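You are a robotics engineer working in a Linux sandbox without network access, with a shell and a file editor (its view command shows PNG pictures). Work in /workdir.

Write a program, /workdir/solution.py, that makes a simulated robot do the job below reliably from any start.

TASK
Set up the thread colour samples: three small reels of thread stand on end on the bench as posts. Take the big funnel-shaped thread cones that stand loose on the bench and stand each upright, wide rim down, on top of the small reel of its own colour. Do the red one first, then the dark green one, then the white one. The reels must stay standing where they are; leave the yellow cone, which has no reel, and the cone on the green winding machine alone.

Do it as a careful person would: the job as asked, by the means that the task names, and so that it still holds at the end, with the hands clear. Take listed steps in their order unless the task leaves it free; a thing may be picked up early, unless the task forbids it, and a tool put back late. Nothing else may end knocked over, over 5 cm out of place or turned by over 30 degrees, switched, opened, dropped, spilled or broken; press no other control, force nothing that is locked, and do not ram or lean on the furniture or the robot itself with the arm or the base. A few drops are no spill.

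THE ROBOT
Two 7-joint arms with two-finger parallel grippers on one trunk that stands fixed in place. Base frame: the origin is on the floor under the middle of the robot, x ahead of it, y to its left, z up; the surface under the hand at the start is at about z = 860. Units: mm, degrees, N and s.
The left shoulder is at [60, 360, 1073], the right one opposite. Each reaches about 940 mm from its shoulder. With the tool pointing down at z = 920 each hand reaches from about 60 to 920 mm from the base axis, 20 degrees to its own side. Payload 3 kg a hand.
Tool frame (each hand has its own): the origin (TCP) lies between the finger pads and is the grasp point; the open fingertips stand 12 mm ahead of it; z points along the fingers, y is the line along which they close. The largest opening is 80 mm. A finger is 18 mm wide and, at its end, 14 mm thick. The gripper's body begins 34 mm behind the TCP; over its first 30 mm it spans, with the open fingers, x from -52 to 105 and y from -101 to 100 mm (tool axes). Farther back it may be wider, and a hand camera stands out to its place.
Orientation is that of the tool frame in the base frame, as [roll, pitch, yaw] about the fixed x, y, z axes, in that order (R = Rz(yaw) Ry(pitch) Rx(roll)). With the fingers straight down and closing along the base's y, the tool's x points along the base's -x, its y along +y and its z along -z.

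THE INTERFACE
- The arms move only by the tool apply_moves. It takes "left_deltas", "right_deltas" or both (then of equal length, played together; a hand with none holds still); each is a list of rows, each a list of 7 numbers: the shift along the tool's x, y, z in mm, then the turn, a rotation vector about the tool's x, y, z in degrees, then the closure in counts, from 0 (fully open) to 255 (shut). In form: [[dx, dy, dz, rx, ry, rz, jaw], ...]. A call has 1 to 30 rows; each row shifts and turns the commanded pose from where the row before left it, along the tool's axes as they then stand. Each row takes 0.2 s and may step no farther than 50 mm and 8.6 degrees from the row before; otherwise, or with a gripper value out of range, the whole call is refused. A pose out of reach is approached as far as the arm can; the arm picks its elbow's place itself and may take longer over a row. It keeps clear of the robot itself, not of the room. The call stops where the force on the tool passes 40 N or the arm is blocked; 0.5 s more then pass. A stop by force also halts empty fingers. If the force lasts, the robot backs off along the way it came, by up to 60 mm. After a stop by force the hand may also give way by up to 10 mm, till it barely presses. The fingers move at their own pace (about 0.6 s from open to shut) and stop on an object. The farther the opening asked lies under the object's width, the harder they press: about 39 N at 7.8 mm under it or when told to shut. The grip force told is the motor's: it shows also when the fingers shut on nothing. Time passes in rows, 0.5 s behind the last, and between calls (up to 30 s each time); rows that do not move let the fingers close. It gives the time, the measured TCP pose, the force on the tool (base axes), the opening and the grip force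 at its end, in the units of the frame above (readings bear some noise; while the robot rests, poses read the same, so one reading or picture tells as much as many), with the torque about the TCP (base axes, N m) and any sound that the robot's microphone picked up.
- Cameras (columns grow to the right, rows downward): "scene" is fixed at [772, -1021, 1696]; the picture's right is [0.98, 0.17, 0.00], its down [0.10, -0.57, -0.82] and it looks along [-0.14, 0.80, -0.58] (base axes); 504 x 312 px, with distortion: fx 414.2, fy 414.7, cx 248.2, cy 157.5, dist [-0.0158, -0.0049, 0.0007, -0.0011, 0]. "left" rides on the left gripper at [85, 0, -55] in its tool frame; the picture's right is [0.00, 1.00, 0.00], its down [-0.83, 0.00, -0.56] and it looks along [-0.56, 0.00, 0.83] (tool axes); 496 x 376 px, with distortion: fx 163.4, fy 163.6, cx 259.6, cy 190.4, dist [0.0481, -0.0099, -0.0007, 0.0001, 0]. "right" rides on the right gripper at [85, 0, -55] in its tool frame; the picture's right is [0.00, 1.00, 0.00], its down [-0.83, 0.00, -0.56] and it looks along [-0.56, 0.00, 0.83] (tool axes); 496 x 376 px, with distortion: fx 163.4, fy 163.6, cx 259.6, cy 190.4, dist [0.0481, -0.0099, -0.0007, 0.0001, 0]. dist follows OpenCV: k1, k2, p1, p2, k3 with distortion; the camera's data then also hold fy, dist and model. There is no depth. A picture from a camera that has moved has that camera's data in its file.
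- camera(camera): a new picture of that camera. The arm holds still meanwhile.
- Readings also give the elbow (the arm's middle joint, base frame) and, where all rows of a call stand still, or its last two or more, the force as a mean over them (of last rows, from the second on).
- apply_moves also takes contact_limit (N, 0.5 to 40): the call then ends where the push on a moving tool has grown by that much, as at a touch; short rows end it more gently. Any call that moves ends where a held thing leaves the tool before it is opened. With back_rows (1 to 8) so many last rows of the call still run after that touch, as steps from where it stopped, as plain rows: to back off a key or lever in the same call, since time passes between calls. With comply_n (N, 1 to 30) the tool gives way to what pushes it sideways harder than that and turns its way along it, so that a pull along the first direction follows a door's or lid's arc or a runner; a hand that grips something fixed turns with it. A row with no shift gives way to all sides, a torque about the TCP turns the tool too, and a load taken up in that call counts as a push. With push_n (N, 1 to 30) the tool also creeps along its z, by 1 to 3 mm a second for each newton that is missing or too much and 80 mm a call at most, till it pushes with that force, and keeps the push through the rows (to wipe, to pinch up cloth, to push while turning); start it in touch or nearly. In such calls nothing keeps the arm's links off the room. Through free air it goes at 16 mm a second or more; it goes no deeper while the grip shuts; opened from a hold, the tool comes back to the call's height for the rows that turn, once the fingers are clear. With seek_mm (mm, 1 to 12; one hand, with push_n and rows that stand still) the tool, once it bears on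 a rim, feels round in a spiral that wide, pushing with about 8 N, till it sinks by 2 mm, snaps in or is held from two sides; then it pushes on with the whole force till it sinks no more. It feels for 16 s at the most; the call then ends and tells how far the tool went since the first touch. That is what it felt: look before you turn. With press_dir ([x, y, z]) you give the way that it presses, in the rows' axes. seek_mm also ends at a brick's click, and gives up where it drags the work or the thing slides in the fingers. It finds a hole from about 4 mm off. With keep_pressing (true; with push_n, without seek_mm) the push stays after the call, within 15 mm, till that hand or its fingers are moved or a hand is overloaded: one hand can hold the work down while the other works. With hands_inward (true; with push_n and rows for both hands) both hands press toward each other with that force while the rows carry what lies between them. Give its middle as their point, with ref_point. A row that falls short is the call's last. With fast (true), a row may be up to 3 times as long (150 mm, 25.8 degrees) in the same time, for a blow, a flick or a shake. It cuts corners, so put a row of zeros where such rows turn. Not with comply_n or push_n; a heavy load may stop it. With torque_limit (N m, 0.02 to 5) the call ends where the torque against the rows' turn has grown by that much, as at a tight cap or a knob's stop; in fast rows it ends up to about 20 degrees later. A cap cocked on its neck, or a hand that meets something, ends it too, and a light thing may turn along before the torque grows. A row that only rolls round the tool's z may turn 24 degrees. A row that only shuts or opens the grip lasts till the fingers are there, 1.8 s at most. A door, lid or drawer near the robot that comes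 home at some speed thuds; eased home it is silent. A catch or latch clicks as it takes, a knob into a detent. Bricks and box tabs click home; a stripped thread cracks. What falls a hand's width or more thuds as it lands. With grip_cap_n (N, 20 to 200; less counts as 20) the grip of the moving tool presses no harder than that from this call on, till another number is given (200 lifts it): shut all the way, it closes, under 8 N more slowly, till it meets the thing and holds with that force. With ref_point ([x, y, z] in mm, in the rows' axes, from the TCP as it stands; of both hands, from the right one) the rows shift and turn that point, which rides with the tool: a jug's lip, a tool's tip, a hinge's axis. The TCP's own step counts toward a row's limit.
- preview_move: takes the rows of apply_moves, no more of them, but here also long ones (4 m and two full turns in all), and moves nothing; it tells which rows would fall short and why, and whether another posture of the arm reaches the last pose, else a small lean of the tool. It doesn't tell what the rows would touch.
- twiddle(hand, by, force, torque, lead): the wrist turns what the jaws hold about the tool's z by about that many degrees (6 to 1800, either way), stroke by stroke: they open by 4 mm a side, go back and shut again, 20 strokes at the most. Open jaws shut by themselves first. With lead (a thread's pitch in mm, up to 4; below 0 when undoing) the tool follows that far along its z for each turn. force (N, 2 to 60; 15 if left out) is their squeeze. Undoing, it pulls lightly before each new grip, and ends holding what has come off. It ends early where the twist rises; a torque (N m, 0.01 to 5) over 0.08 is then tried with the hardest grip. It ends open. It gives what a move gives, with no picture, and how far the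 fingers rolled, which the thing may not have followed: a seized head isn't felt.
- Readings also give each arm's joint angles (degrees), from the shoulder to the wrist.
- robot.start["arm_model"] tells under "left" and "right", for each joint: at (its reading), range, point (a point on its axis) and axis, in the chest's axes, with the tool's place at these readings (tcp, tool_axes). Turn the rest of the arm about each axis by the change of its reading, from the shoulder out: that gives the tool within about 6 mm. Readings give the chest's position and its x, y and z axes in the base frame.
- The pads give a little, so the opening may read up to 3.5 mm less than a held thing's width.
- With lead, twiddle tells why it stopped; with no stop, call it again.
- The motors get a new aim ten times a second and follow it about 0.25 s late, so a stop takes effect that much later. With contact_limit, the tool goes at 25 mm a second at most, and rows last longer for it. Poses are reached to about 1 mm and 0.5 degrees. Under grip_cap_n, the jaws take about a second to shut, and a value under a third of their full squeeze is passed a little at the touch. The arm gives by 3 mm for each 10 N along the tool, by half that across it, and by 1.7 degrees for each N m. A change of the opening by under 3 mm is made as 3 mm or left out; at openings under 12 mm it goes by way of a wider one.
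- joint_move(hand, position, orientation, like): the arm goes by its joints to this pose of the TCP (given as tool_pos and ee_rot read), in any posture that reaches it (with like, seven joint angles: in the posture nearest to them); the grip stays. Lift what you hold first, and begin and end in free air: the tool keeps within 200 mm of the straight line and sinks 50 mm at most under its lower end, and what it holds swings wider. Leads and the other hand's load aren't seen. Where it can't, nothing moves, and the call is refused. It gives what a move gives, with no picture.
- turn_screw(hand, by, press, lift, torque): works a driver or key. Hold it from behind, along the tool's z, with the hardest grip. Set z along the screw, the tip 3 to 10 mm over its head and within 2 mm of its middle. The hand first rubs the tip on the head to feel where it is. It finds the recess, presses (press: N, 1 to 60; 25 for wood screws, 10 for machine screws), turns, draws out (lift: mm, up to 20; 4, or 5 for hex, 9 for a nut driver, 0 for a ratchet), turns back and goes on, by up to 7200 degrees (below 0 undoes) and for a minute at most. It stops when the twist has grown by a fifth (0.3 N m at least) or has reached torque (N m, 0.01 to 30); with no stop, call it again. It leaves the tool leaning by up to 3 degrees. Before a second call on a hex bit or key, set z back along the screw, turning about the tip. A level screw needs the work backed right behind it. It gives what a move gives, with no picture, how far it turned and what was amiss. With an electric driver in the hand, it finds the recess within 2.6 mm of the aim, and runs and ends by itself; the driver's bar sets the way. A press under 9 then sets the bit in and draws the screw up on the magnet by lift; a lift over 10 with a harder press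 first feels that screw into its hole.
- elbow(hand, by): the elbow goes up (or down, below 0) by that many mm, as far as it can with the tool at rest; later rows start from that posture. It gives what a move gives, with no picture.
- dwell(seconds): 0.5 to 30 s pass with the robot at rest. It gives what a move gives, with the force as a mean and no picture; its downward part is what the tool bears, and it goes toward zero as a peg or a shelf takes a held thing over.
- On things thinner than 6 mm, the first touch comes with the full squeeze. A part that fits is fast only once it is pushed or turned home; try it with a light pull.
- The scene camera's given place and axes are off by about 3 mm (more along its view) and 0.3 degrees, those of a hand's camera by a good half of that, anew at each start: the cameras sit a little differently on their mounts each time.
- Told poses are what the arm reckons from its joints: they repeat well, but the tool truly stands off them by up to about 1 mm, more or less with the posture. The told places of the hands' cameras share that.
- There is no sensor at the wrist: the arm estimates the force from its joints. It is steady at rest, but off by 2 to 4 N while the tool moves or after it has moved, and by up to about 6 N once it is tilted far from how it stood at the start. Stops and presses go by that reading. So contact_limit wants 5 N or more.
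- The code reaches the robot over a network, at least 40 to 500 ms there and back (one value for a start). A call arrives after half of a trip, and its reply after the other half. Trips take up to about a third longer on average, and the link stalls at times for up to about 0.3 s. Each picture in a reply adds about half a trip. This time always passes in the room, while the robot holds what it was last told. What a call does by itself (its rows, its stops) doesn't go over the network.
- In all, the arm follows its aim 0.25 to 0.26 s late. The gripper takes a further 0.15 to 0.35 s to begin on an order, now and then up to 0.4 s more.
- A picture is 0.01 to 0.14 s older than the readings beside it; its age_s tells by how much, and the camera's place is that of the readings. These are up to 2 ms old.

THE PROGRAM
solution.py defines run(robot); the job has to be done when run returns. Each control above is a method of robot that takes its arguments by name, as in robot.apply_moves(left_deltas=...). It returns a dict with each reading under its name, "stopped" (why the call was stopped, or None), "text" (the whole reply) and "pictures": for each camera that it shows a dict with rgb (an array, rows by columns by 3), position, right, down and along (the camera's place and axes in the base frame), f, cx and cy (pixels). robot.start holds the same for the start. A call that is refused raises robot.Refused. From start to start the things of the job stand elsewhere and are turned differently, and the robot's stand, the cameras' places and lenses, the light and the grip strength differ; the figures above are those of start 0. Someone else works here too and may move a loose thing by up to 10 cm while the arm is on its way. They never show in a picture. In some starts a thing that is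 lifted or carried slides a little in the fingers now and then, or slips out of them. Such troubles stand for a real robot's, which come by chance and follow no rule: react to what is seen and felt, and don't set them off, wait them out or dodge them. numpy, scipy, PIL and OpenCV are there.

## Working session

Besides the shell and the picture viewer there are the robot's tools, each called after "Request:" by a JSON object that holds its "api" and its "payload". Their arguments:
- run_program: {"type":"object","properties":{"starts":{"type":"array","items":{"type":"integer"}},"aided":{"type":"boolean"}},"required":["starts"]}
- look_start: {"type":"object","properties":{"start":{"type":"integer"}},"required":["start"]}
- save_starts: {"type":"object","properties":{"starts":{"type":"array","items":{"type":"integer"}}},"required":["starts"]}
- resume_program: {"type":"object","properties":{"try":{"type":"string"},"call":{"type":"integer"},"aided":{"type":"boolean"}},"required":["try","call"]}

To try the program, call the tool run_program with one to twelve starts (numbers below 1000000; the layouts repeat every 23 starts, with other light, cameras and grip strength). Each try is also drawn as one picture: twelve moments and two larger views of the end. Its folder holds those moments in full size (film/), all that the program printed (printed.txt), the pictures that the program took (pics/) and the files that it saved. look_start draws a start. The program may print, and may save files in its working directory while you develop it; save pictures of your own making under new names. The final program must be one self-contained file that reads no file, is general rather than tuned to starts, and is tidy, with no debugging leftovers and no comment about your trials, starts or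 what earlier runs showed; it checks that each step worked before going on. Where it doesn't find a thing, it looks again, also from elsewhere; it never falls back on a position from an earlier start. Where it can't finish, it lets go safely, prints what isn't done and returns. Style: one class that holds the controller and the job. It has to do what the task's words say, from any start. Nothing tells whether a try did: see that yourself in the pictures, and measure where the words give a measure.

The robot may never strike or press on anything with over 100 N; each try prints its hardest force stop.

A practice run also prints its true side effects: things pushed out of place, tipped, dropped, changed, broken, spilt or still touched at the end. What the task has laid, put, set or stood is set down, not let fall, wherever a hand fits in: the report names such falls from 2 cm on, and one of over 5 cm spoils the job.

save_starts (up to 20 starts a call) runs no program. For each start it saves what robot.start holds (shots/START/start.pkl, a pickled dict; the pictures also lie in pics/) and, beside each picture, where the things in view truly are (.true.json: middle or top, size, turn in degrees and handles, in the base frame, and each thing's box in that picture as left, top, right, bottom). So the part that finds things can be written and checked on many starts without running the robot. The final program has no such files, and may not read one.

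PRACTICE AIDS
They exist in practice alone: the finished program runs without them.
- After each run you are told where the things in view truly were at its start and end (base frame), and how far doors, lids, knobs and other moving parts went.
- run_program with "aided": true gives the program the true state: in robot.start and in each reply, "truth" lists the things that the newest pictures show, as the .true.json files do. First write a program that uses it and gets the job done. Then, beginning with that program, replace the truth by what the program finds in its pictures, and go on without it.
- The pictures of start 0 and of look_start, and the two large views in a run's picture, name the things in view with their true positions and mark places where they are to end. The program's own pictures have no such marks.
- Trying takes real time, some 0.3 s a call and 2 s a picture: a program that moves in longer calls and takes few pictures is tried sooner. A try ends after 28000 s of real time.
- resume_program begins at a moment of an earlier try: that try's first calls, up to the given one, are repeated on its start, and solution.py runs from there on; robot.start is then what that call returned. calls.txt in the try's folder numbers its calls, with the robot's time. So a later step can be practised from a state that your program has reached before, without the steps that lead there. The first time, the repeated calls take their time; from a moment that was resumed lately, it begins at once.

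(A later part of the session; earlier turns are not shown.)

Request:
{"api": "run_program", "payload": {"starts": [46,47,48,49,50,51,52,53,54,55,56,57], "aided": true}}

```text
start 46: the program ran to its end; ended at 98 s after 68 calls; force stops 0; side effects: none; picture: runs/010_start46/film.png
truly, at the start (base frame, mm): thread cone middle [674.0, 51.0, 917.0], turned -128.0 degrees; reel of thread middle [855.0, -7.0, 890.0], turned 132.0 degrees; thread cone middle [562.0, -148.0, 917.0], turned 1.0 degrees; reel of thread middle [842.0, -106.0, 890.0], turned 20.0 degrees; thread cone middle [541.0, 91.0, 917.0], turned 81.0 degrees; reel of thread middle [872.0, -235.0, 890.0], turned -166.0 degrees; coated screen middle [750.0, 320.0, 871.0], turned -90.0 degrees; bare screen middle [750.0, -450.0, 871.0], turned -90.0 degrees
truly, at the end (base frame, mm): thread cone middle [856.0, -9.0, 977.0], turned -132.0 degrees; reel of thread middle [855.0, -7.0, 890.0], turned 132.0 degrees; thread cone middle [842.0, -107.0, 977.0], turned 8.0 degrees; reel of thread middle [842.0, -106.0, 890.0], turned 20.0 degrees; thread cone middle [873.0, -234.0, 977.0], turned 76.0 degrees; reel of thread middle [872.0, -235.0, 890.0], turned -166.0 degrees; coated screen middle [750.0, 320.0, 871.0], turned -90.0 degrees; bare screen middle [750.0, -450.0, 871.0], turned -90.0 degrees
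truly, parts that move: exposure unit power switch slides from 0 (shut) to 16 (open) mm: -0 at the start, -0 to -0 on the way, -0 at the end
PLAN 4s red up right [27. 88.  0.  0.] head 28 cpu 0.1
PLAN 34s green up right [20. 88.  0.  0.] head 23 cpu 0.1
PLAN 62s white up right [20. 88.  0.  0.] head 43 cpu 0.1
All three cones stand on their reels.
cpu 10.2 clock 97.3

start 47: the program ran to its end; ended at 99 s after 73 calls; force stops 0; side effects: none; picture: runs/010_start47/film.png
truly, at the start (base frame, mm): thread cone middle [733.0, -40.0, 917.0], turned 21.0 degrees; reel of thread middle [833.0, 71.0, 890.0], turned 37.0 degrees; thread cone middle [649.0, -211.0, 917.0], turned -173.0 degrees; reel of thread middle [851.0, -82.0, 890.0], turned -90.0 degrees; thread cone middle [549.0, 40.0, 917.0], turned -69.0 degrees; reel of thread middle [839.0, -248.0, 890.0], turned 102.0 degrees; coated screen middle [750.0, 320.0, 871.0], turned -90.0 degrees; bare screen middle [750.0, -450.0, 871.0], turned -90.0 degrees
truly, at the end (base frame, mm): thread cone middle [836.0, 70.0, 977.0], turned 19.0 degrees; reel of thread middle [833.0, 71.0, 890.0], turned 36.0 degrees; thread cone middle [850.0, -84.0, 977.0], turned -170.0 degrees; reel of thread middle [851.0, -82.0, 890.0], turned -90.0 degrees; thread cone middle [841.0, -248.0, 977.0], turned -70.0 degrees; reel of thread middle [839.0, -248.0, 890.0], turned 102.0 degrees; coated screen middle [750.0, 320.0, 871.0], turned -90.0 degrees; bare screen middle [750.0, -450.0, 871.0], turned -90.0 degrees
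truly, parts that move: exposure unit power switch slides from 0 (shut) to 16 (open) mm: -0 at the start, -0 to -0 on the way, -0 at the end
PLAN 3s red up left [20. 88.  0.  0.] head -31 cpu 0.1
PLAN 32s green up right [20. 88.  0.  0.] head 14 cpu 0.1
PLAN 64s white up right [20. 88.  0.  0.] head 39 cpu 0.1
All three cones stand on their reels.
cpu 12.5 clock 98.9

start 48: the program ran to its end; ended at 153 s after 87 calls; force stops 0; side effects: none; picture: runs/010_start48/film.png
truly, at the start (base frame, mm): thread cone middle [918.0, -27.0, 917.0], turned -168.0 degrees; reel of thread middle [896.0, 148.0, 890.0], turned -52.0 degrees; thread cone middle [687.0, -182.0, 917.0], turned -79.0 degrees; reel of thread middle [834.0, 23.0, 890.0], turned 70.0 degrees; thread cone middle [652.0, -34.0, 917.0], turned 110.0 degrees; reel of thread middle [877.0, -121.0, 890.0], turned 95.0 degrees; coated screen middle [800.0, 370.0, 871.0], turned -90.0 degrees
truly, at the end (base frame, mm): thread cone middle [894.0, 148.0, 977.0], turned -164.0 degrees; reel of thread middle [896.0, 148.0, 890.0], turned -52.0 degrees; thread cone middle [833.0, 24.0, 977.0], turned -74.0 degrees; reel of thread middle [834.0, 23.0, 890.0], turned 70.0 degrees; thread cone middle [879.0, -120.0, 977.0], turned 110.0 degrees; reel of thread middle [877.0, -121.0, 890.0], turned 95.0 degrees; coated screen middle [800.0, 370.0, 871.0], turned -90.0 degrees; bare screen middle [800.0, -400.0, 871.0], turned -90.0 degrees
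PLAN 3s red up right [45. 88.  0.  0.] head 27 via [790. 170. 860.] up cpu 1.2
PLAN 41s red up left [27. 88.  0.  0.] head -15 cpu 0.1
PLAN 78s green up right [27. 88.  0.  0.] head 16 cpu 0.1
PLAN 113s white up right [27. 88.  0.  0.] head 29 cpu 0.1
All three cones stand on their reels.
cpu 14.1 clock 151.6

start 49: the program ran to its end; ended at 112 s after 88 calls; force stops 0; side effects: none; picture: runs/010_start49/film.png
truly, at the start (base frame, mm): thread cone middle [631.0, -43.0, 917.0], turned 175.0 degrees; reel of thread middle [800.0, 158.0, 890.0], turned 66.0 degrees; thread cone middle [618.0, -182.0, 917.0], turned 11.0 degrees; reel of thread middle [727.0, 133.0, 890.0], turned 126.0 degrees; thread cone middle [539.0, 73.0, 917.0], turned -74.0 degrees; reel of thread middle [714.0, -125.0, 890.0], turned 168.0 degrees; bare screen middle [750.0, -400.0, 871.0], turned -90.0 degrees; coated screen middle [750.0, 370.0, 871.0], turned -90.0 degrees
truly, at the end (base frame, mm): thread cone middle [797.0, 155.0, 977.0], turned 177.0 degrees; reel of thread middle [800.0, 158.0, 890.0], turned 66.0 degrees; thread cone middle [723.0, 131.0, 977.0], turned 11.0 degrees; reel of thread middle [727.0, 133.0, 890.0], turned 126.0 degrees; thread cone middle [713.0, -123.0, 977.0], turned -68.0 degrees; reel of thread middle [714.0, -125.0, 890.0], turned 168.0 degrees; thread cone middle [855.0, 50.0, 917.0], turned 180.0 degrees; coated screen middle [750.0, 370.0, 871.0], turned -90.0 degrees; bare screen middle [750.0, -400.0, 871.0], turned -90.0 degrees
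truly, parts that move: exposure unit power switch slides from 0 (shut) to 16 (open) mm: -0 at the start, -0 to -0 on the way, -0 at the end
PLAN 4s red up left [20. 88.  0.  0.] head -23 cpu 0.1
PLAN 10s red up left [12. 88.  0.  0.] head -11 cpu 0.1
PLAN 33s green up right [20. 88.  0.  0.] head 18 cpu 0.1
PLAN 61s white up right [20. 88.  0.  0.] head 42 cpu 0.1
The white cone: the cone slid too far in the fingers.
PLAN 79s white up right [20. 88.  0.  0.] head 42 cpu 0.1
All three cones stand on their reels.
cpu 14.7 clock 112.2

start 50: the program ran to its end; ended at 111 s after 86 calls; force stops 0; side effects: none; picture: runs/010_start50/film.png
truly, at the start (base frame, mm): thread cone middle [649.0, -62.0, 917.0], turned -20.0 degrees; reel of thread middle [715.0, 88.0, 890.0], turned 100.0 degrees; thread cone middle [540.0, -187.0, 917.0], turned 83.0 degrees; reel of thread middle [881.0, -60.0, 890.0], turned 147.0 degrees; thread cone middle [560.0, 93.0, 917.0], turned -117.0 degrees; reel of thread middle [774.0, -172.0, 890.0], turned 52.0 degrees; coated screen middle [750.0, 320.0, 871.0], turned -90.0 degrees; bare screen middle [750.0, -450.0, 871.0], turned -90.0 degrees
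truly, at the end (base frame, mm): thread cone middle [715.0, 86.0, 977.0], turned -18.0 degrees; reel of thread middle [715.0, 88.0, 890.0], turned 100.0 degrees; thread cone middle [884.0, -63.0, 977.0], turned 84.0 degrees; reel of thread middle [881.0, -60.0, 890.0], turned 147.0 degrees; thread cone middle [775.0, -171.0, 977.0], turned -116.0 degrees; reel of thread middle [774.0, -172.0, 890.0], turned 52.0 degrees; coated screen middle [750.0, 320.0, 871.0], turned -90.0 degrees; bare screen middle [750.0, -450.0, 871.0], turned -90.0 degrees
truly, parts that move: exposure unit power switch slides from 0 (shut) to 16 (open) mm: -0 at the start, -0 to -0 on the way, -0 at the end
PLAN 4s red up right [20. 88.  0.  0.] head 27 cpu 0.1
PLAN 31s green up right [33. 88.  0.  0.] head 20 cpu 0.1
PLAN 57s white up right [20. 88.  0.  0.] head 42 cpu 0.1
The white cone: the cone slid too far in the fingers.
PLAN 80s white up right [20. 88.  0.  0.] head 61 cpu 0.1
All three cones stand on their reels.
cpu 12.8 clock 110.7

start 51: the program ran to its end; ended at 51 s after 65 calls; force stops 0; side effects: thread cone tipped; thread cone was dropped, not set down; picture: runs/010_start51/film.png
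truly, at the start (base frame, mm): thread cone middle [620.0, -53.0, 917.0], turned 19.0 degrees; reel of thread middle [850.0, 144.0, 890.0], turned 34.0 degrees; thread cone middle [675.0, -177.0, 917.0], turned -129.0 degrees; reel of thread middle [729.0, 2.0, 890.0], turned -91.0 degrees; thread cone middle [625.0, 71.0, 917.0], turned 10.0 degrees; reel of thread middle [864.0, -44.0, 890.0], turned -15.0 degrees; coated screen middle [750.0, 370.0, 871.0], turned -90.0 degrees; bare screen middle [750.0, -400.0, 871.0], turned -90.0 degrees
truly, at the end (base frame, mm): thread cone middle [568.0, 77.0, 884.0], turned -1.0 degrees; reel of thread middle [850.0, 144.0, 890.0], turned 34.0 degrees; thread cone middle [675.0, -177.0, 917.0], turned -129.0 degrees; reel of thread middle [729.0, 2.0, 890.0], turned -91.0 degrees; thread cone middle [627.0, 71.0, 917.0], turned 10.0 degrees; reel of thread middle [864.0, -44.0, 890.0], turned -15.0 degrees; coated screen middle [750.0, 370.0, 871.0], turned -90.0 degrees; bare screen middle [750.0, -400.0, 871.0], turned -90.0 degrees; thread cone middle [926.0, 50.0, 917.0], turned 180.0 degrees
PLAN 3s red up left [20. 88.  0.  0.] head -57 cpu 0.1
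PLAN 10s red up left [27. 88.  0.  0.] head -4 cpu 0.1
PLAN 16s red up left [12. 88.  0.  0.] head -16 cpu 0.1
STOP 29.8 stopped in row 7 (left hand): the held thing left the tool; the commanded pose i
The red cone: the cone slipped out of the fingers.
The red cone: no clear grasp takes the red cone where it belongs.
The red cone: no clear grasp takes the red cone where it belongs.
The red cone: no clear grasp takes the red cone where it belongs.
The red cone: no clear grasp takes the red cone where it belongs.
The red cone: no clear grasp takes the red cone where it belongs.
The red cone: no clear grasp takes the red cone where it belongs.
The red cone: no clear grasp takes the red cone where it belongs.
The red cone: no clear grasp takes the red cone where it belongs.
The red cone: no clear grasp takes the red cone where it belongs.
The red cone: no clear grasp takes the red cone where it belongs.
The red cone: no clear grasp takes the red cone where it belongs.
Not done: the red cone, the green cone, the white cone.
cpu 12.9 clock 50.4

start 52: the program ran to its end; ended at 108 s after 71 calls; force stops 0; side effects: none; picture: runs/010_start52/film.png
truly, at the start (base frame, mm): thread cone middle [594.0, -52.0, 917.0], turned -17.0 degrees; reel of thread middle [835.0, 59.0, 890.0], turned -153.0 degrees; thread cone middle [772.0, -190.0, 917.0], turned 37.0 degrees; reel of thread middle [719.0, -16.0, 890.0], turned -7.0 degrees; thread cone middle [781.0, 158.0, 917.0], turned 164.0 degrees; reel of thread middle [842.0, -83.0, 890.0], turned 41.0 degrees; bare screen middle [750.0, -400.0, 871.0], turned -90.0 degrees; coated screen middle [750.0, 370.0, 871.0], turned -90.0 degrees
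truly, at the end (base frame, mm): thread cone middle [835.0, 60.0, 977.0], turned -14.0 degrees; reel of thread middle [835.0, 59.0, 890.0], turned -153.0 degrees; thread cone middle [719.0, -17.0, 977.0], turned 40.0 degrees; reel of thread middle [719.0, -16.0, 890.0], turned -7.0 degrees; thread cone middle [842.0, -81.0, 977.0], turned -130.0 degrees; reel of thread middle [842.0, -83.0, 890.0], turned 41.0 degrees; coated screen middle [750.0, 370.0, 871.0], turned -90.0 degrees; bare screen middle [750.0, -400.0, 871.0], turned -90.0 degrees
PLAN 4s red up left [20. 88.  0.  0.] head -38 cpu 0.1
PLAN 12s red up left [27. 88.  0.  0.] head -42 cpu 0.1
PLAN 41s green up right [20. 88.  0.  0.] head 13 cpu 0.1
PLAN 72s white up right [39. 88.  0.  0.] head 6 cpu 0.1
All three cones stand on their reels.
cpu 11.3 clock 107.0

start 53: the program ran to its end; ended at 117 s after 68 calls; force stops 0; side effects: none; picture: runs/010_start53/film.png
truly, at the start (base frame, mm): thread cone middle [630.0, -70.0, 917.0], turned 172.0 degrees; reel of thread middle [676.0, 104.0, 890.0], turned 2.0 degrees; thread cone middle [656.0, 29.0, 917.0], turned 175.0 degrees; reel of thread middle [912.0, -76.0, 890.0], turned -60.0 degrees; thread cone middle [576.0, 180.0, 917.0], turned 180.0 degrees; reel of thread middle [814.0, -115.0, 890.0], turned -108.0 degrees; bare screen middle [800.0, -350.0, 871.0], turned -90.0 degrees
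truly, at the end (base frame, mm): thread cone middle [677.0, 104.0, 977.0], turned 170.0 degrees; reel of thread middle [676.0, 104.0, 890.0], turned 2.0 degrees; thread cone middle [912.0, -76.0, 977.0], turned 147.0 degrees; reel of thread middle [912.0, -76.0, 890.0], turned -60.0 degrees; thread cone middle [815.0, -111.0, 977.0], turned 178.0 degrees; reel of thread middle [814.0, -115.0, 890.0], turned -108.0 degrees; thread cone middle [886.0, 100.0, 917.0], turned 180.0 degrees; bare screen middle [800.0, -350.0, 871.0], turned -90.0 degrees; coated screen middle [800.0, 420.0, 871.0], turned -90.0 degrees
PLAN 3s red up right [20. 88.  0.  0.] head 27 cpu 0.1
PLAN 41s green up right [39. 88.  0.  0.] head 53 cpu 0.1
PLAN 74s white up right [20. 88.  0.  0.] head 26 cpu 0.1
All three cones stand on their reels.
cpu 9.9 clock 114.8

start 54: the program ran to its end; ended at 96 s after 69 calls; force stops 0; side effects: none; picture: runs/010_start54/film.png
truly, at the start (base frame, mm): thread cone middle [545.0, 81.0, 917.0], turned -11.0 degrees; reel of thread middle [894.0, 150.0, 890.0], turned -144.0 degrees; thread cone middle [863.0, -32.0, 917.0], turned -30.0 degrees; reel of thread middle [764.0, 13.0, 890.0], turned 145.0 degrees; thread cone middle [587.0, -19.0, 917.0], turned 2.0 degrees; reel of thread middle [877.0, -150.0, 890.0], turned 95.0 degrees; bare screen middle [750.0, -350.0, 871.0], turned -90.0 degrees; coated screen middle [750.0, 420.0, 871.0], turned -90.0 degrees
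truly, at the end (base frame, mm): thread cone middle [894.0, 151.0, 977.0], turned -6.0 degrees; reel of thread middle [894.0, 150.0, 890.0], turned -144.0 degrees; thread cone middle [765.0, 14.0, 977.0], turned -30.0 degrees; reel of thread middle [764.0, 13.0, 890.0], turned 145.0 degrees; thread cone middle [878.0, -147.0, 977.0], turned 4.0 degrees; reel of thread middle [877.0, -150.0, 890.0], turned 95.0 degrees; bare screen middle [750.0, -350.0, 871.0], turned -90.0 degrees; coated screen middle [750.0, 420.0, 871.0], turned -90.0 degrees
PLAN 3s red up left [27. 88.  0.  0.] head -30 cpu 0.1
PLAN 33s green up right [27. 88.  0.  0.] head 22 cpu 0.1
PLAN 64s white up right [27. 88.  0.  0.] head 33 cpu 0.1
All three cones stand on their reels.
cpu 10.2 clock 96.0

start 55: the program ran to its end; ended at 136 s after 87 calls; force stops 0; side effects: none; picture: runs/010_start55/film.png
truly, at the start (base frame, mm): thread cone middle [847.0, -157.0, 917.0], turned 138.0 degrees; reel of thread middle [922.0, 50.0, 890.0], turned 173.0 degrees; thread cone middle [600.0, -96.0, 917.0], turned -78.0 degrees; reel of thread middle [804.0, 6.0, 890.0], turned -20.0 degrees; thread cone middle [592.0, 130.0, 917.0], turned 22.0 degrees; reel of thread middle [896.0, -45.0, 890.0], turned -149.0 degrees
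truly, at the end (base frame, mm): thread cone middle [923.0, 47.0, 977.0], turned 179.0 degrees; reel of thread middle [922.0, 50.0, 890.0], turned 173.0 degrees; thread cone middle [806.0, 5.0, 977.0], turned -78.0 degrees; reel of thread middle [804.0, 6.0, 890.0], turned -20.0 degrees; thread cone middle [898.0, -45.0, 977.0], turned -21.0 degrees; reel of thread middle [896.0, -45.0, 890.0], turned -149.0 degrees; coated screen middle [800.0, 370.0, 871.0], turned -90.0 degrees; bare screen middle [800.0, -400.0, 871.0], turned -90.0 degrees
truly, parts that move: exposure unit power switch slides from 0 (shut) to 16 (open) mm: -0 at the start, -0 to -0 on the way, -0 at the end
PLAN 3s red up right [20. 88.  0.  0.] head 14 via [ 800. -150.  860.] up cpu 1.2
PLAN 31s red up left [50. 88.  0.  0.] head -65 cpu 0.1
PLAN 66s green up right [20. 88.  0.  0.] head 26 cpu 0.1
PLAN 97s white up right [39. 88.  0.  0.] head 43 cpu 0.1
All three cones stand on their reels.
cpu 13.8 clock 134.6

start 56: the program ran to its end; ended at 95 s after 71 calls; force stops 0; side effects: none; picture: runs/010_start56/film.png
truly, at the start (base frame, mm): thread cone middle [724.0, -105.0, 917.0], turned 30.0 degrees; reel of thread middle [889.0, -94.0, 890.0], turned 27.0 degrees; thread cone middle [560.0, -147.0, 917.0], turned 106.0 degrees; reel of thread middle [642.0, -111.0, 890.0], turned -4.0 degrees; thread cone middle [607.0, 64.0, 917.0], turned 126.0 degrees; reel of thread middle [816.0, -180.0, 890.0], turned 177.0 degrees; coated screen middle [750.0, 320.0, 871.0], turned -90.0 degrees; thread cone middle [868.0, 0.0, 917.0], turned 180.0 degrees; bare screen middle [750.0, -450.0, 871.0], turned -90.0 degrees
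truly, at the end (base frame, mm): thread cone middle [884.0, -94.0, 977.0], turned 31.0 degrees; reel of thread middle [889.0, -94.0, 890.0], turned 27.0 degrees; thread cone middle [640.0, -113.0, 977.0], turned 107.0 degrees; reel of thread middle [642.0, -111.0, 890.0], turned -4.0 degrees; thread cone middle [814.0, -176.0, 977.0], turned 122.0 degrees; reel of thread middle [816.0, -180.0, 890.0], turned 177.0 degrees; coated screen middle [750.0, 320.0, 871.0], turned -90.0 degrees; thread cone middle [868.0, 0.0, 917.0], turned 180.0 degrees; bare screen middle [750.0, -450.0, 871.0], turned -90.0 degrees
truly, parts that move: exposure unit power switch slides from 0 (shut) to 16 (open) mm: -0 at the start, -0 to -0 on the way, -0 at the end
PLAN 3s red up right [33. 88.  0.  0.] head 41 cpu 0.1
PLAN 37s green up right [20. 88.  0.  0.] head 23 cpu 0.1
PLAN 62s white up right [20. 88.  0.  0.] head 38 cpu 0.1
All three cones stand on their reels.
cpu 11.5 clock 94.5

start 57: the program ran to its end; ended at 92 s after 70 calls; force stops 0; side effects: none; picture: runs/010_start57/film.png
truly, at the start (base frame, mm): thread cone middle [723.0, 158.0, 917.0], turned 145.0 degrees; reel of thread middle [654.0, 71.0, 890.0], turned -135.0 degrees; thread cone middle [647.0, -164.0, 917.0], turned 54.0 degrees; reel of thread middle [648.0, -27.0, 890.0], turned -1.0 degrees; thread cone middle [567.0, 98.0, 917.0], turned -126.0 degrees; reel of thread middle [791.0, -146.0, 890.0], turned -152.0 degrees; coated screen middle [750.0, 370.0, 871.0], turned -90.0 degrees; bare screen middle [750.0, -400.0, 871.0], turned -90.0 degrees
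truly, at the end (base frame, mm): thread cone middle [654.0, 73.0, 977.0], turned 142.0 degrees; reel of thread middle [654.0, 71.0, 890.0], turned -135.0 degrees; thread cone middle [647.0, -28.0, 977.0], turned 65.0 degrees; reel of thread middle [648.0, -27.0, 890.0], turned -1.0 degrees; thread cone middle [791.0, -145.0, 977.0], turned -131.0 degrees; reel of thread middle [791.0, -146.0, 890.0], turned -152.0 degrees; coated screen middle [750.0, 370.0, 871.0], turned -90.0 degrees; thread cone middle [883.0, 50.0, 917.0], turned 180.0 degrees; bare screen middle [750.0, -400.0, 871.0], turned -90.0 degrees
PLAN 4s red up left [20. 88.  0.  0.] head -17 cpu 0.1
PLAN 32s green up right [20. 88.  0.  0.] head 18 cpu 0.1
PLAN 60s white up right [27. 88.  0.  0.] head 12 cpu 0.1
All three cones stand on their reels.
cpu 10.3 clock 91.8
```

```bash
cd /workdir && cut -c1-230 runs/010_start51/trace.txt | sed -n 1,40p; cat runs/010_start51/printed.txt | tail -5
```

```text
     1.4 r rows  3 [599.7, -164.6, 1170.0] [-179.9, 10.2, -165.0] q[12, -4, 8, 112, 0, 62, 5] w80.1 F[0.5, 0.2, 0.4] 
     3.4 l rows  6 [599.6, 165.0, 1170.0] [180.0, 10.1, 165.3] q[8, -4, 11, 111, 0, 63, 5] w80.1 F[0.1, 1.4, 0.8] 
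LOOK0 l/r/s 1.3s cr(-1,-1,0) 0.97/3.0 cg(-1,-1,0) 0.99/3.0 cy(-0,-1,0) 0.99/3.0 cw(-1,-0,0) 0.99/3.0 rr(-1,-1,0) 0.89/2.4 rg(-1,-0,0) 0.95/2.7 rw(-1,-2,0) 0.96/2.6 
>>> PLAN 3s red up left [20. 88.  0.  0.] head -57 cpu 0.1
     7.7 r rows  7 [559.8, -400.1, 1200.2] [179.7, 15.1, -134.9] q[5, -17, -12, 120, 9, 67, -55] w80.1 F[-0.5, 0.2, 0.7] 
    10.5 l rows  9 [618.7, -54.3, 1006.3] [179.7, 19.9, 123.4] q[17, 22, 20, 106, -1, 34, -21] w80.1 F[1.6, 1.0, 1.1] 
LOOK1 l 0.2s cr~0.02/1.0 cg(-0,-2,0) 1.00/1.0 cy~0.99/0.4 cw~0.99/0.1 rg(0,-1,0) 0.96/1.0 rw(-1,-1,0) 0.99/1.0 MISSING [('cone', 'red')]
LOOK2 l/r/s 1.1s cr(5,23,0) 0.00/3.0 cg(0,-1,0) 0.99/3.0 cy(1,-2,0) 0.99/2.4 cw(0,-1,0) 0.94/2.1 rr(-1,-0,0) 0.81/1.2 rg(1,-1,0) 0.95/2.5 rw(-1,-1,0) 0.96/2.4 
>>> PLAN 10s red up left [27. 88.  0.  0.] head -4 cpu 0.1
    15.8 l rows 11 [552.6, 30.4, 1006.2] [-179.7, 27.1, 176.2] q[30, 5, 4, 130, -33, 25, 58] w80.1 F[0.4, 0.5, 0.6] 
LOOK3 l 0.3s cr(-1,0,0) 0.18/1.0 cg(0,-1,0) 1.00/1.0 cy(1,-2,0) 0.96/1.0 cw(0,-1,0) 0.99/1.0 rg(1,-1,0) 0.98/0.8 rw(-1,-1,0) 0.95/0.9 
>>> PLAN 16s red up left [12. 88.  0.  0.] head -16 cpu 0.1
    18.7 l rows  7 [547.2, 7.6, 1005.9] [179.9, 12.0, 163.8] q[28, 8, 8, 121, -9, 39, 26] w80.1 F[1.1, 0.9, 0.7] 
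LOOK4 l 0.1s cr(-0,1,0) 1.00/1.0 cg(0,-1,0) 0.97/0.6 cy(1,-1,0) 0.97/1.0 cw(-0,-1,0) 0.98/1.0 rr~0.69/0.2 rg(1,-1,0) 0.94/1.0 rw(-2,-1,0) 0.98/1.0 
    19.8 l rows  1 [548.1, 7.0, 993.6] [179.8, 11.6, 164.4] q[28, 10, 8, 121, -9, 38, 28] w80.1 F[1.5, 0.3, 0.4] 
    22.4 l rows 10 [547.3, 6.8, 946.6] [-179.6, 11.9, 163.9] q[28, 14, 8, 124, -11, 32, 28] w80.1 F[0.1, -0.4, 0.8] 
LOOK5 l 0.1s cr(-0,1,0) 0.99/1.0 cy(1,-1,0) 0.98/1.0 cw(-1,-1,0) 0.98/0.7 
    24.4 l rows  1 [547.6, 7.0, 946.5] [-179.5, 12.1, 164.0] q[28, 14, 8, 124, -11, 31, 28] w44.9 F[0.9, -0.5, 0.0] 
    25.4 l rows  2 [547.6, 7.3, 961.5] [-179.5, 12.1, 164.0] q[28, 12, 8, 123, -10, 33, 28] w44.9 F[0.0, -0.1, -2.0] 
    28.0 l rows  3 [571.9, -9.9, 962.4] [169.1, 13.9, 180.0] q[37, 20, 2, 110, -24, 49, 56] w44.9 F[-0.3, 0.3, -1.9] 
    29.8 l rows 19 [589.4, -27.7, 1028.6] [177.1, 11.8, 169.1] q[32, 16, 6, 106, -13, 49, 35] w34.9 F[0.3, -0.7, -1.3] stopped in row 7 (left hand): the held thing left the tool; the commanded p
>>> The red cone: the cone slipped out of the fingers.
    31.4 l rows  1 [589.4, -27.4, 1028.6] [177.1, 11.9, 169.2] q[32, 16, 6, 106, -13, 49, 35] w80.1 F[0.1, -0.3, -0.6] 
    33.2 l rows  6 [588.9, -27.5, 1089.6] [177.1, 11.9, 169.2] q[32, 13, 7, 101, -11, 57, 33] w80.1 F[0.3, 0.9, -0.5] 
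LOOK6 l/r/s 0.6s cr(-1,3,0)t98/97 0.42/3.0 cg(-0,-1,0) 0.99/3.0 cy(1,-1,0) 0.99/3.0 cw(-2,-0,0) 0.84/3.0 rr(-0,0,0) 0.82/2.2 rg(0,-0,0) 0.93/2.5 rw(-1,-1,0) 0.98/2.4 
>>> The red cone: no clear grasp takes the red cone where it belongs.
LOOK7 l/r/s 0.3s cr(-1,3,0)t98/97 0.97/2.3 cg(-0,-1,0) 0.99/3.0 cy(1,-0,0) 0.99/3.0 cw(-1,0,0) 0.96/3.0 rr(-0,0,0) 0.84/2.2 rg(0,-0,0) 0.94/2.5 rw(-1,-0,0) 0.98/2.4 
>>> The red cone: no clear grasp takes the red cone where it belongs.
LOOK8 l/r/s 0.3s cr(-1,3,0)t98/97 0.97/2.3 cg(-0,-1,0) 0.99/3.0 cy(1,-0,0) 1.00/3.0 cw(-1,1,0) 0.96/3.0 rr(0,0,0) 0.83/2.2 rg(0,0,0) 0.93/2.5 rw(-1,-0,0) 0.98/2.4 
>>> The red cone: no clear grasp takes the red cone where it belongs.
LOOK9 l/r/s 0.3s cr(-1,3,0)t98/97 0.97/2.3 cg(-0,-1,0) 0.99/3.0 cy(1,-0,0) 0.99/3.0 cw(-1,1,0) 0.96/3.0 rr(0,0,0) 0.82/2.2 rg(0,0,0) 0.93/2.5 rw(-1,-0,0) 0.98/2.4 
>>> The red cone: no clear grasp takes the red cone where it belongs.
LOOK10 l/r/s 0.3s cr(-1,3,0)t98/97 0.97/2.3 cg(-0,-0,0) 0.99/3.0 cy(1,0,0) 0.99/3.0 cw(-0,1,0) 0.96/3.0 rr(0,0,0) 0.83/2.2 rg(0,0,0) 0.93/2.5 rw(-1,-0,0) 0.98/2.4 
>>> The red cone: no clear grasp takes the red cone where it belongs.
LOOK11 l/r/s 0.3s cr(-1,3,0)t98/97 0.97/2.3 cg(-0,-0,0) 0.99/3.0 cy(1,0,0) 0.99/3.0 cw(-0,1,0) 0.96/3.0 rr(0,0,0) 0.83/2.2 rg(0,0,0) 0.93/2.5 rw(-1,-0,0) 0.98/2.4 
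>>> The red cone: no clear grasp takes the red cone where it belongs.
LOOK12 l/r/s 0.3s cr(-1,3,0)t98/97 0.97/2.3 cg(-0,-0,0) 0.99/3.0 cy(1,0,0) 0.99/3.0 cw(-0,1,0) 0.96/3.0 rr(0,0,0) 0.81/2.2 rg(0,0,0) 0.94/2.5 rw(-1,-0,0) 0.98/2.4 
>>> The red cone: no clear grasp takes the red cone where it belongs.
LOOK13 l/r/s 0.3s cr(-1,3,0)t98/97 0.97/2.3 cg(-0,-0,0) 0.99/3.0 cy(1,0,0) 0.99/3.0 cw(-0,1,0) 0.96/3.0 rr(0,0,0) 0.82/2.2 rg(0,0,0) 0.93/2.5 rw(-1,-0,0) 0.98/2.4 
>>> The red cone: no clear grasp takes the red cone where it belongs.
The red cone: no clear grasp takes the red cone where it belongs.
The red cone: no clear grasp takes the red cone where it belongs.
The red cone: no clear grasp takes the red cone where it belongs.
Not done: the red cone, the green cone, the white cone.
cpu 12.9 clock 50.4
```

View /workdir/runs/010_start51/film.png

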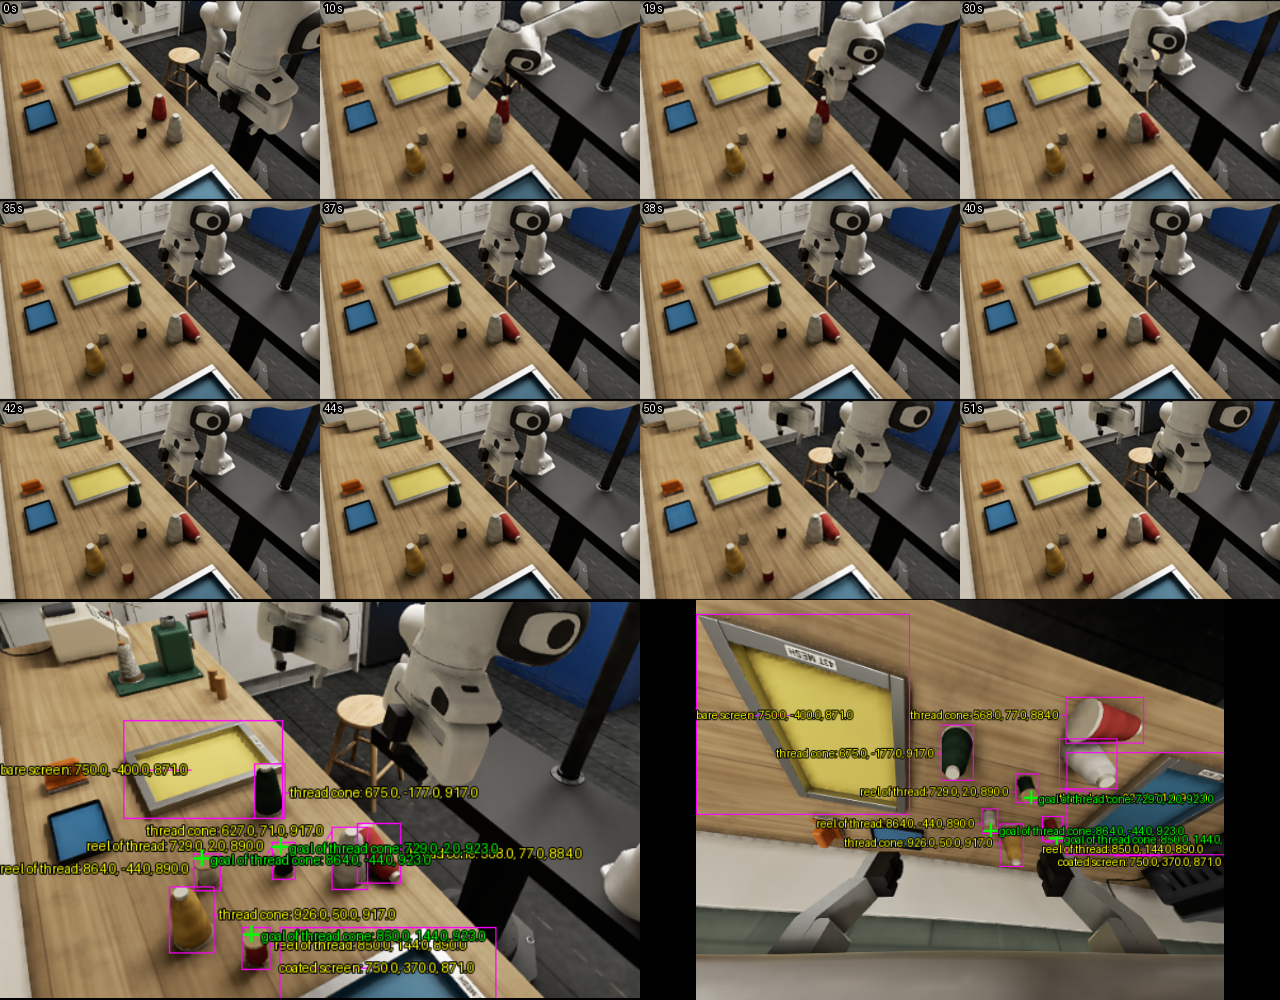

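```bash
cd /workdir && cat src/exp1.py; cut -c1-150 runs/010_start51/calls.txt | sed -n 14,26p; grep -l "slipped out" runs/*/printed.txt
```

```text
CFG=[(15,200)]
class Exp(Dev):
    cap=200
    def set_jaws(self,hand,closure):
        self.jaws[hand]=closure
        self.play(hand,[[0]*6+[closure]],grip_cap_n=self.cap)
    def target(self,cone):
        bare=self.bare|(length((self.cells-middle(cone))[...,:2])<45)
        for b in self.things.values(): bare|=length((self.cells-middle(b))[...,:2])<45
        spots=self.cells[cv2.erode(bare.astype(np.uint8),np.ones((9,9)))>0]
        spots=spots[(spots[:,0]>580)&(spots[:,0]<850)&(spots[:,1]>-220)&(spots[:,1]<170)]
        line=cone.base+(spots-cone.base)[:,None]*np.linspace(0.1,1,12)[:,None]+15*UP
        feet=np.concatenate([line,np.full((*line.shape[:2],1),33)],2)
        room=np.min([gaps(feet,b) for b in self.others(('cone',cone.colour))],axis=0)
        w=np.minimum(length(spots-cone.base),260)+3*np.minimum(room.min(1),30)+np.minimum(room[:,-1],80)-1000*(room.min(1)<12)
        return spots[w.argmax()],w.max()
    def run(self):
        self.survey((*ORDER,),LOOKOUTS)
        for n in range(14):
            c,self.cap=CFG[n%len(CFG)]
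            opts=[(self.target(self.things['cone',k]),k) for k in ORDER if ('cone',k) not in self.missing and upright(self.things['cone',k])]
            if not opts: break
            (spot,w),colour=max(opts,key=lambda o:o[0][1]); key='cone',colour
            try:
                goal=moved(self.things[key],spot); step=ThreadSamples.plan(self,self.things[key],goal)
                if not self.reach_for(key,step): continue
            except self.failures as e: print('skip',e); continue
            hand=step.hand; self.set_jaws(hand,SHUT); cone=self.things.pop(key)
            load=self.in_tool(hand,cone); load.base[1]=0; load.play=0.02; self.carrier,self.grasped,self.load=hand,load,load
            w0=self.opening(hand); g=self.readings[hand+'_grasp_force']; p0=self.pose(hand)[0]; msg=''
            try:
                st=self.move(hand,[p0+c*UP,p0+c*UP+spot-cone.base],[np.zeros(3)]*2,25)
                msg=f"slid {self.slid(load):.0f} {(st or '')[:60]}"
                self.lower()
            except self.failures as e:
                msg+=' OUT'; p=self.pose(hand)[0]; self.set_jaws(hand,OPEN); self.rise(hand,70); self.look(*CAMERAS)
                t=self.last[key]; msg+=f" after {length(p-p0):.0f}mm off {np.array(t['centre'][:2])-p[:2]} tilt {t['tilt']} head {step.heading:.0f} dir {heading_of(spot-cone.base):.0f}"
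            else:
                if self.last[key]['tilt']>5: msg+=f" tilt {self.last[key]['tilt']}"
            print(f"E{n} c{c} cap{self.cap} g{g} {colour[0]} d{length(spot-cone.base):.0f} {msg}")
JOB=Exp
14 18.7 s apply_moves
15 18.8 s camera
16 19.8 s apply_moves
17 22.4 s apply_moves
18 22.5 s camera
19 24.4 s apply_moves
20 25.4 s apply_moves
21 28.0 s apply_moves
22 29.8 s apply_moves
23 31.4 s apply_moves
24 33.2 s apply_moves
25 33.4 s camera
26 33.6 s camera
runs/005_start2/printed.txt
runs/005_start3/printed.txt
runs/005_start4/printed.txt
runs/005_start5/printed.txt
runs/006_start2/printed.txt
runs/006_start5/printed.txt
runs/007_start12/printed.txt
runs/007_start15/printed.txt
runs/007_start7/printed.txt
runs/009_start2/printed.txt
runs/009_start23/printed.txt
runs/010_start51/printed.txt
```

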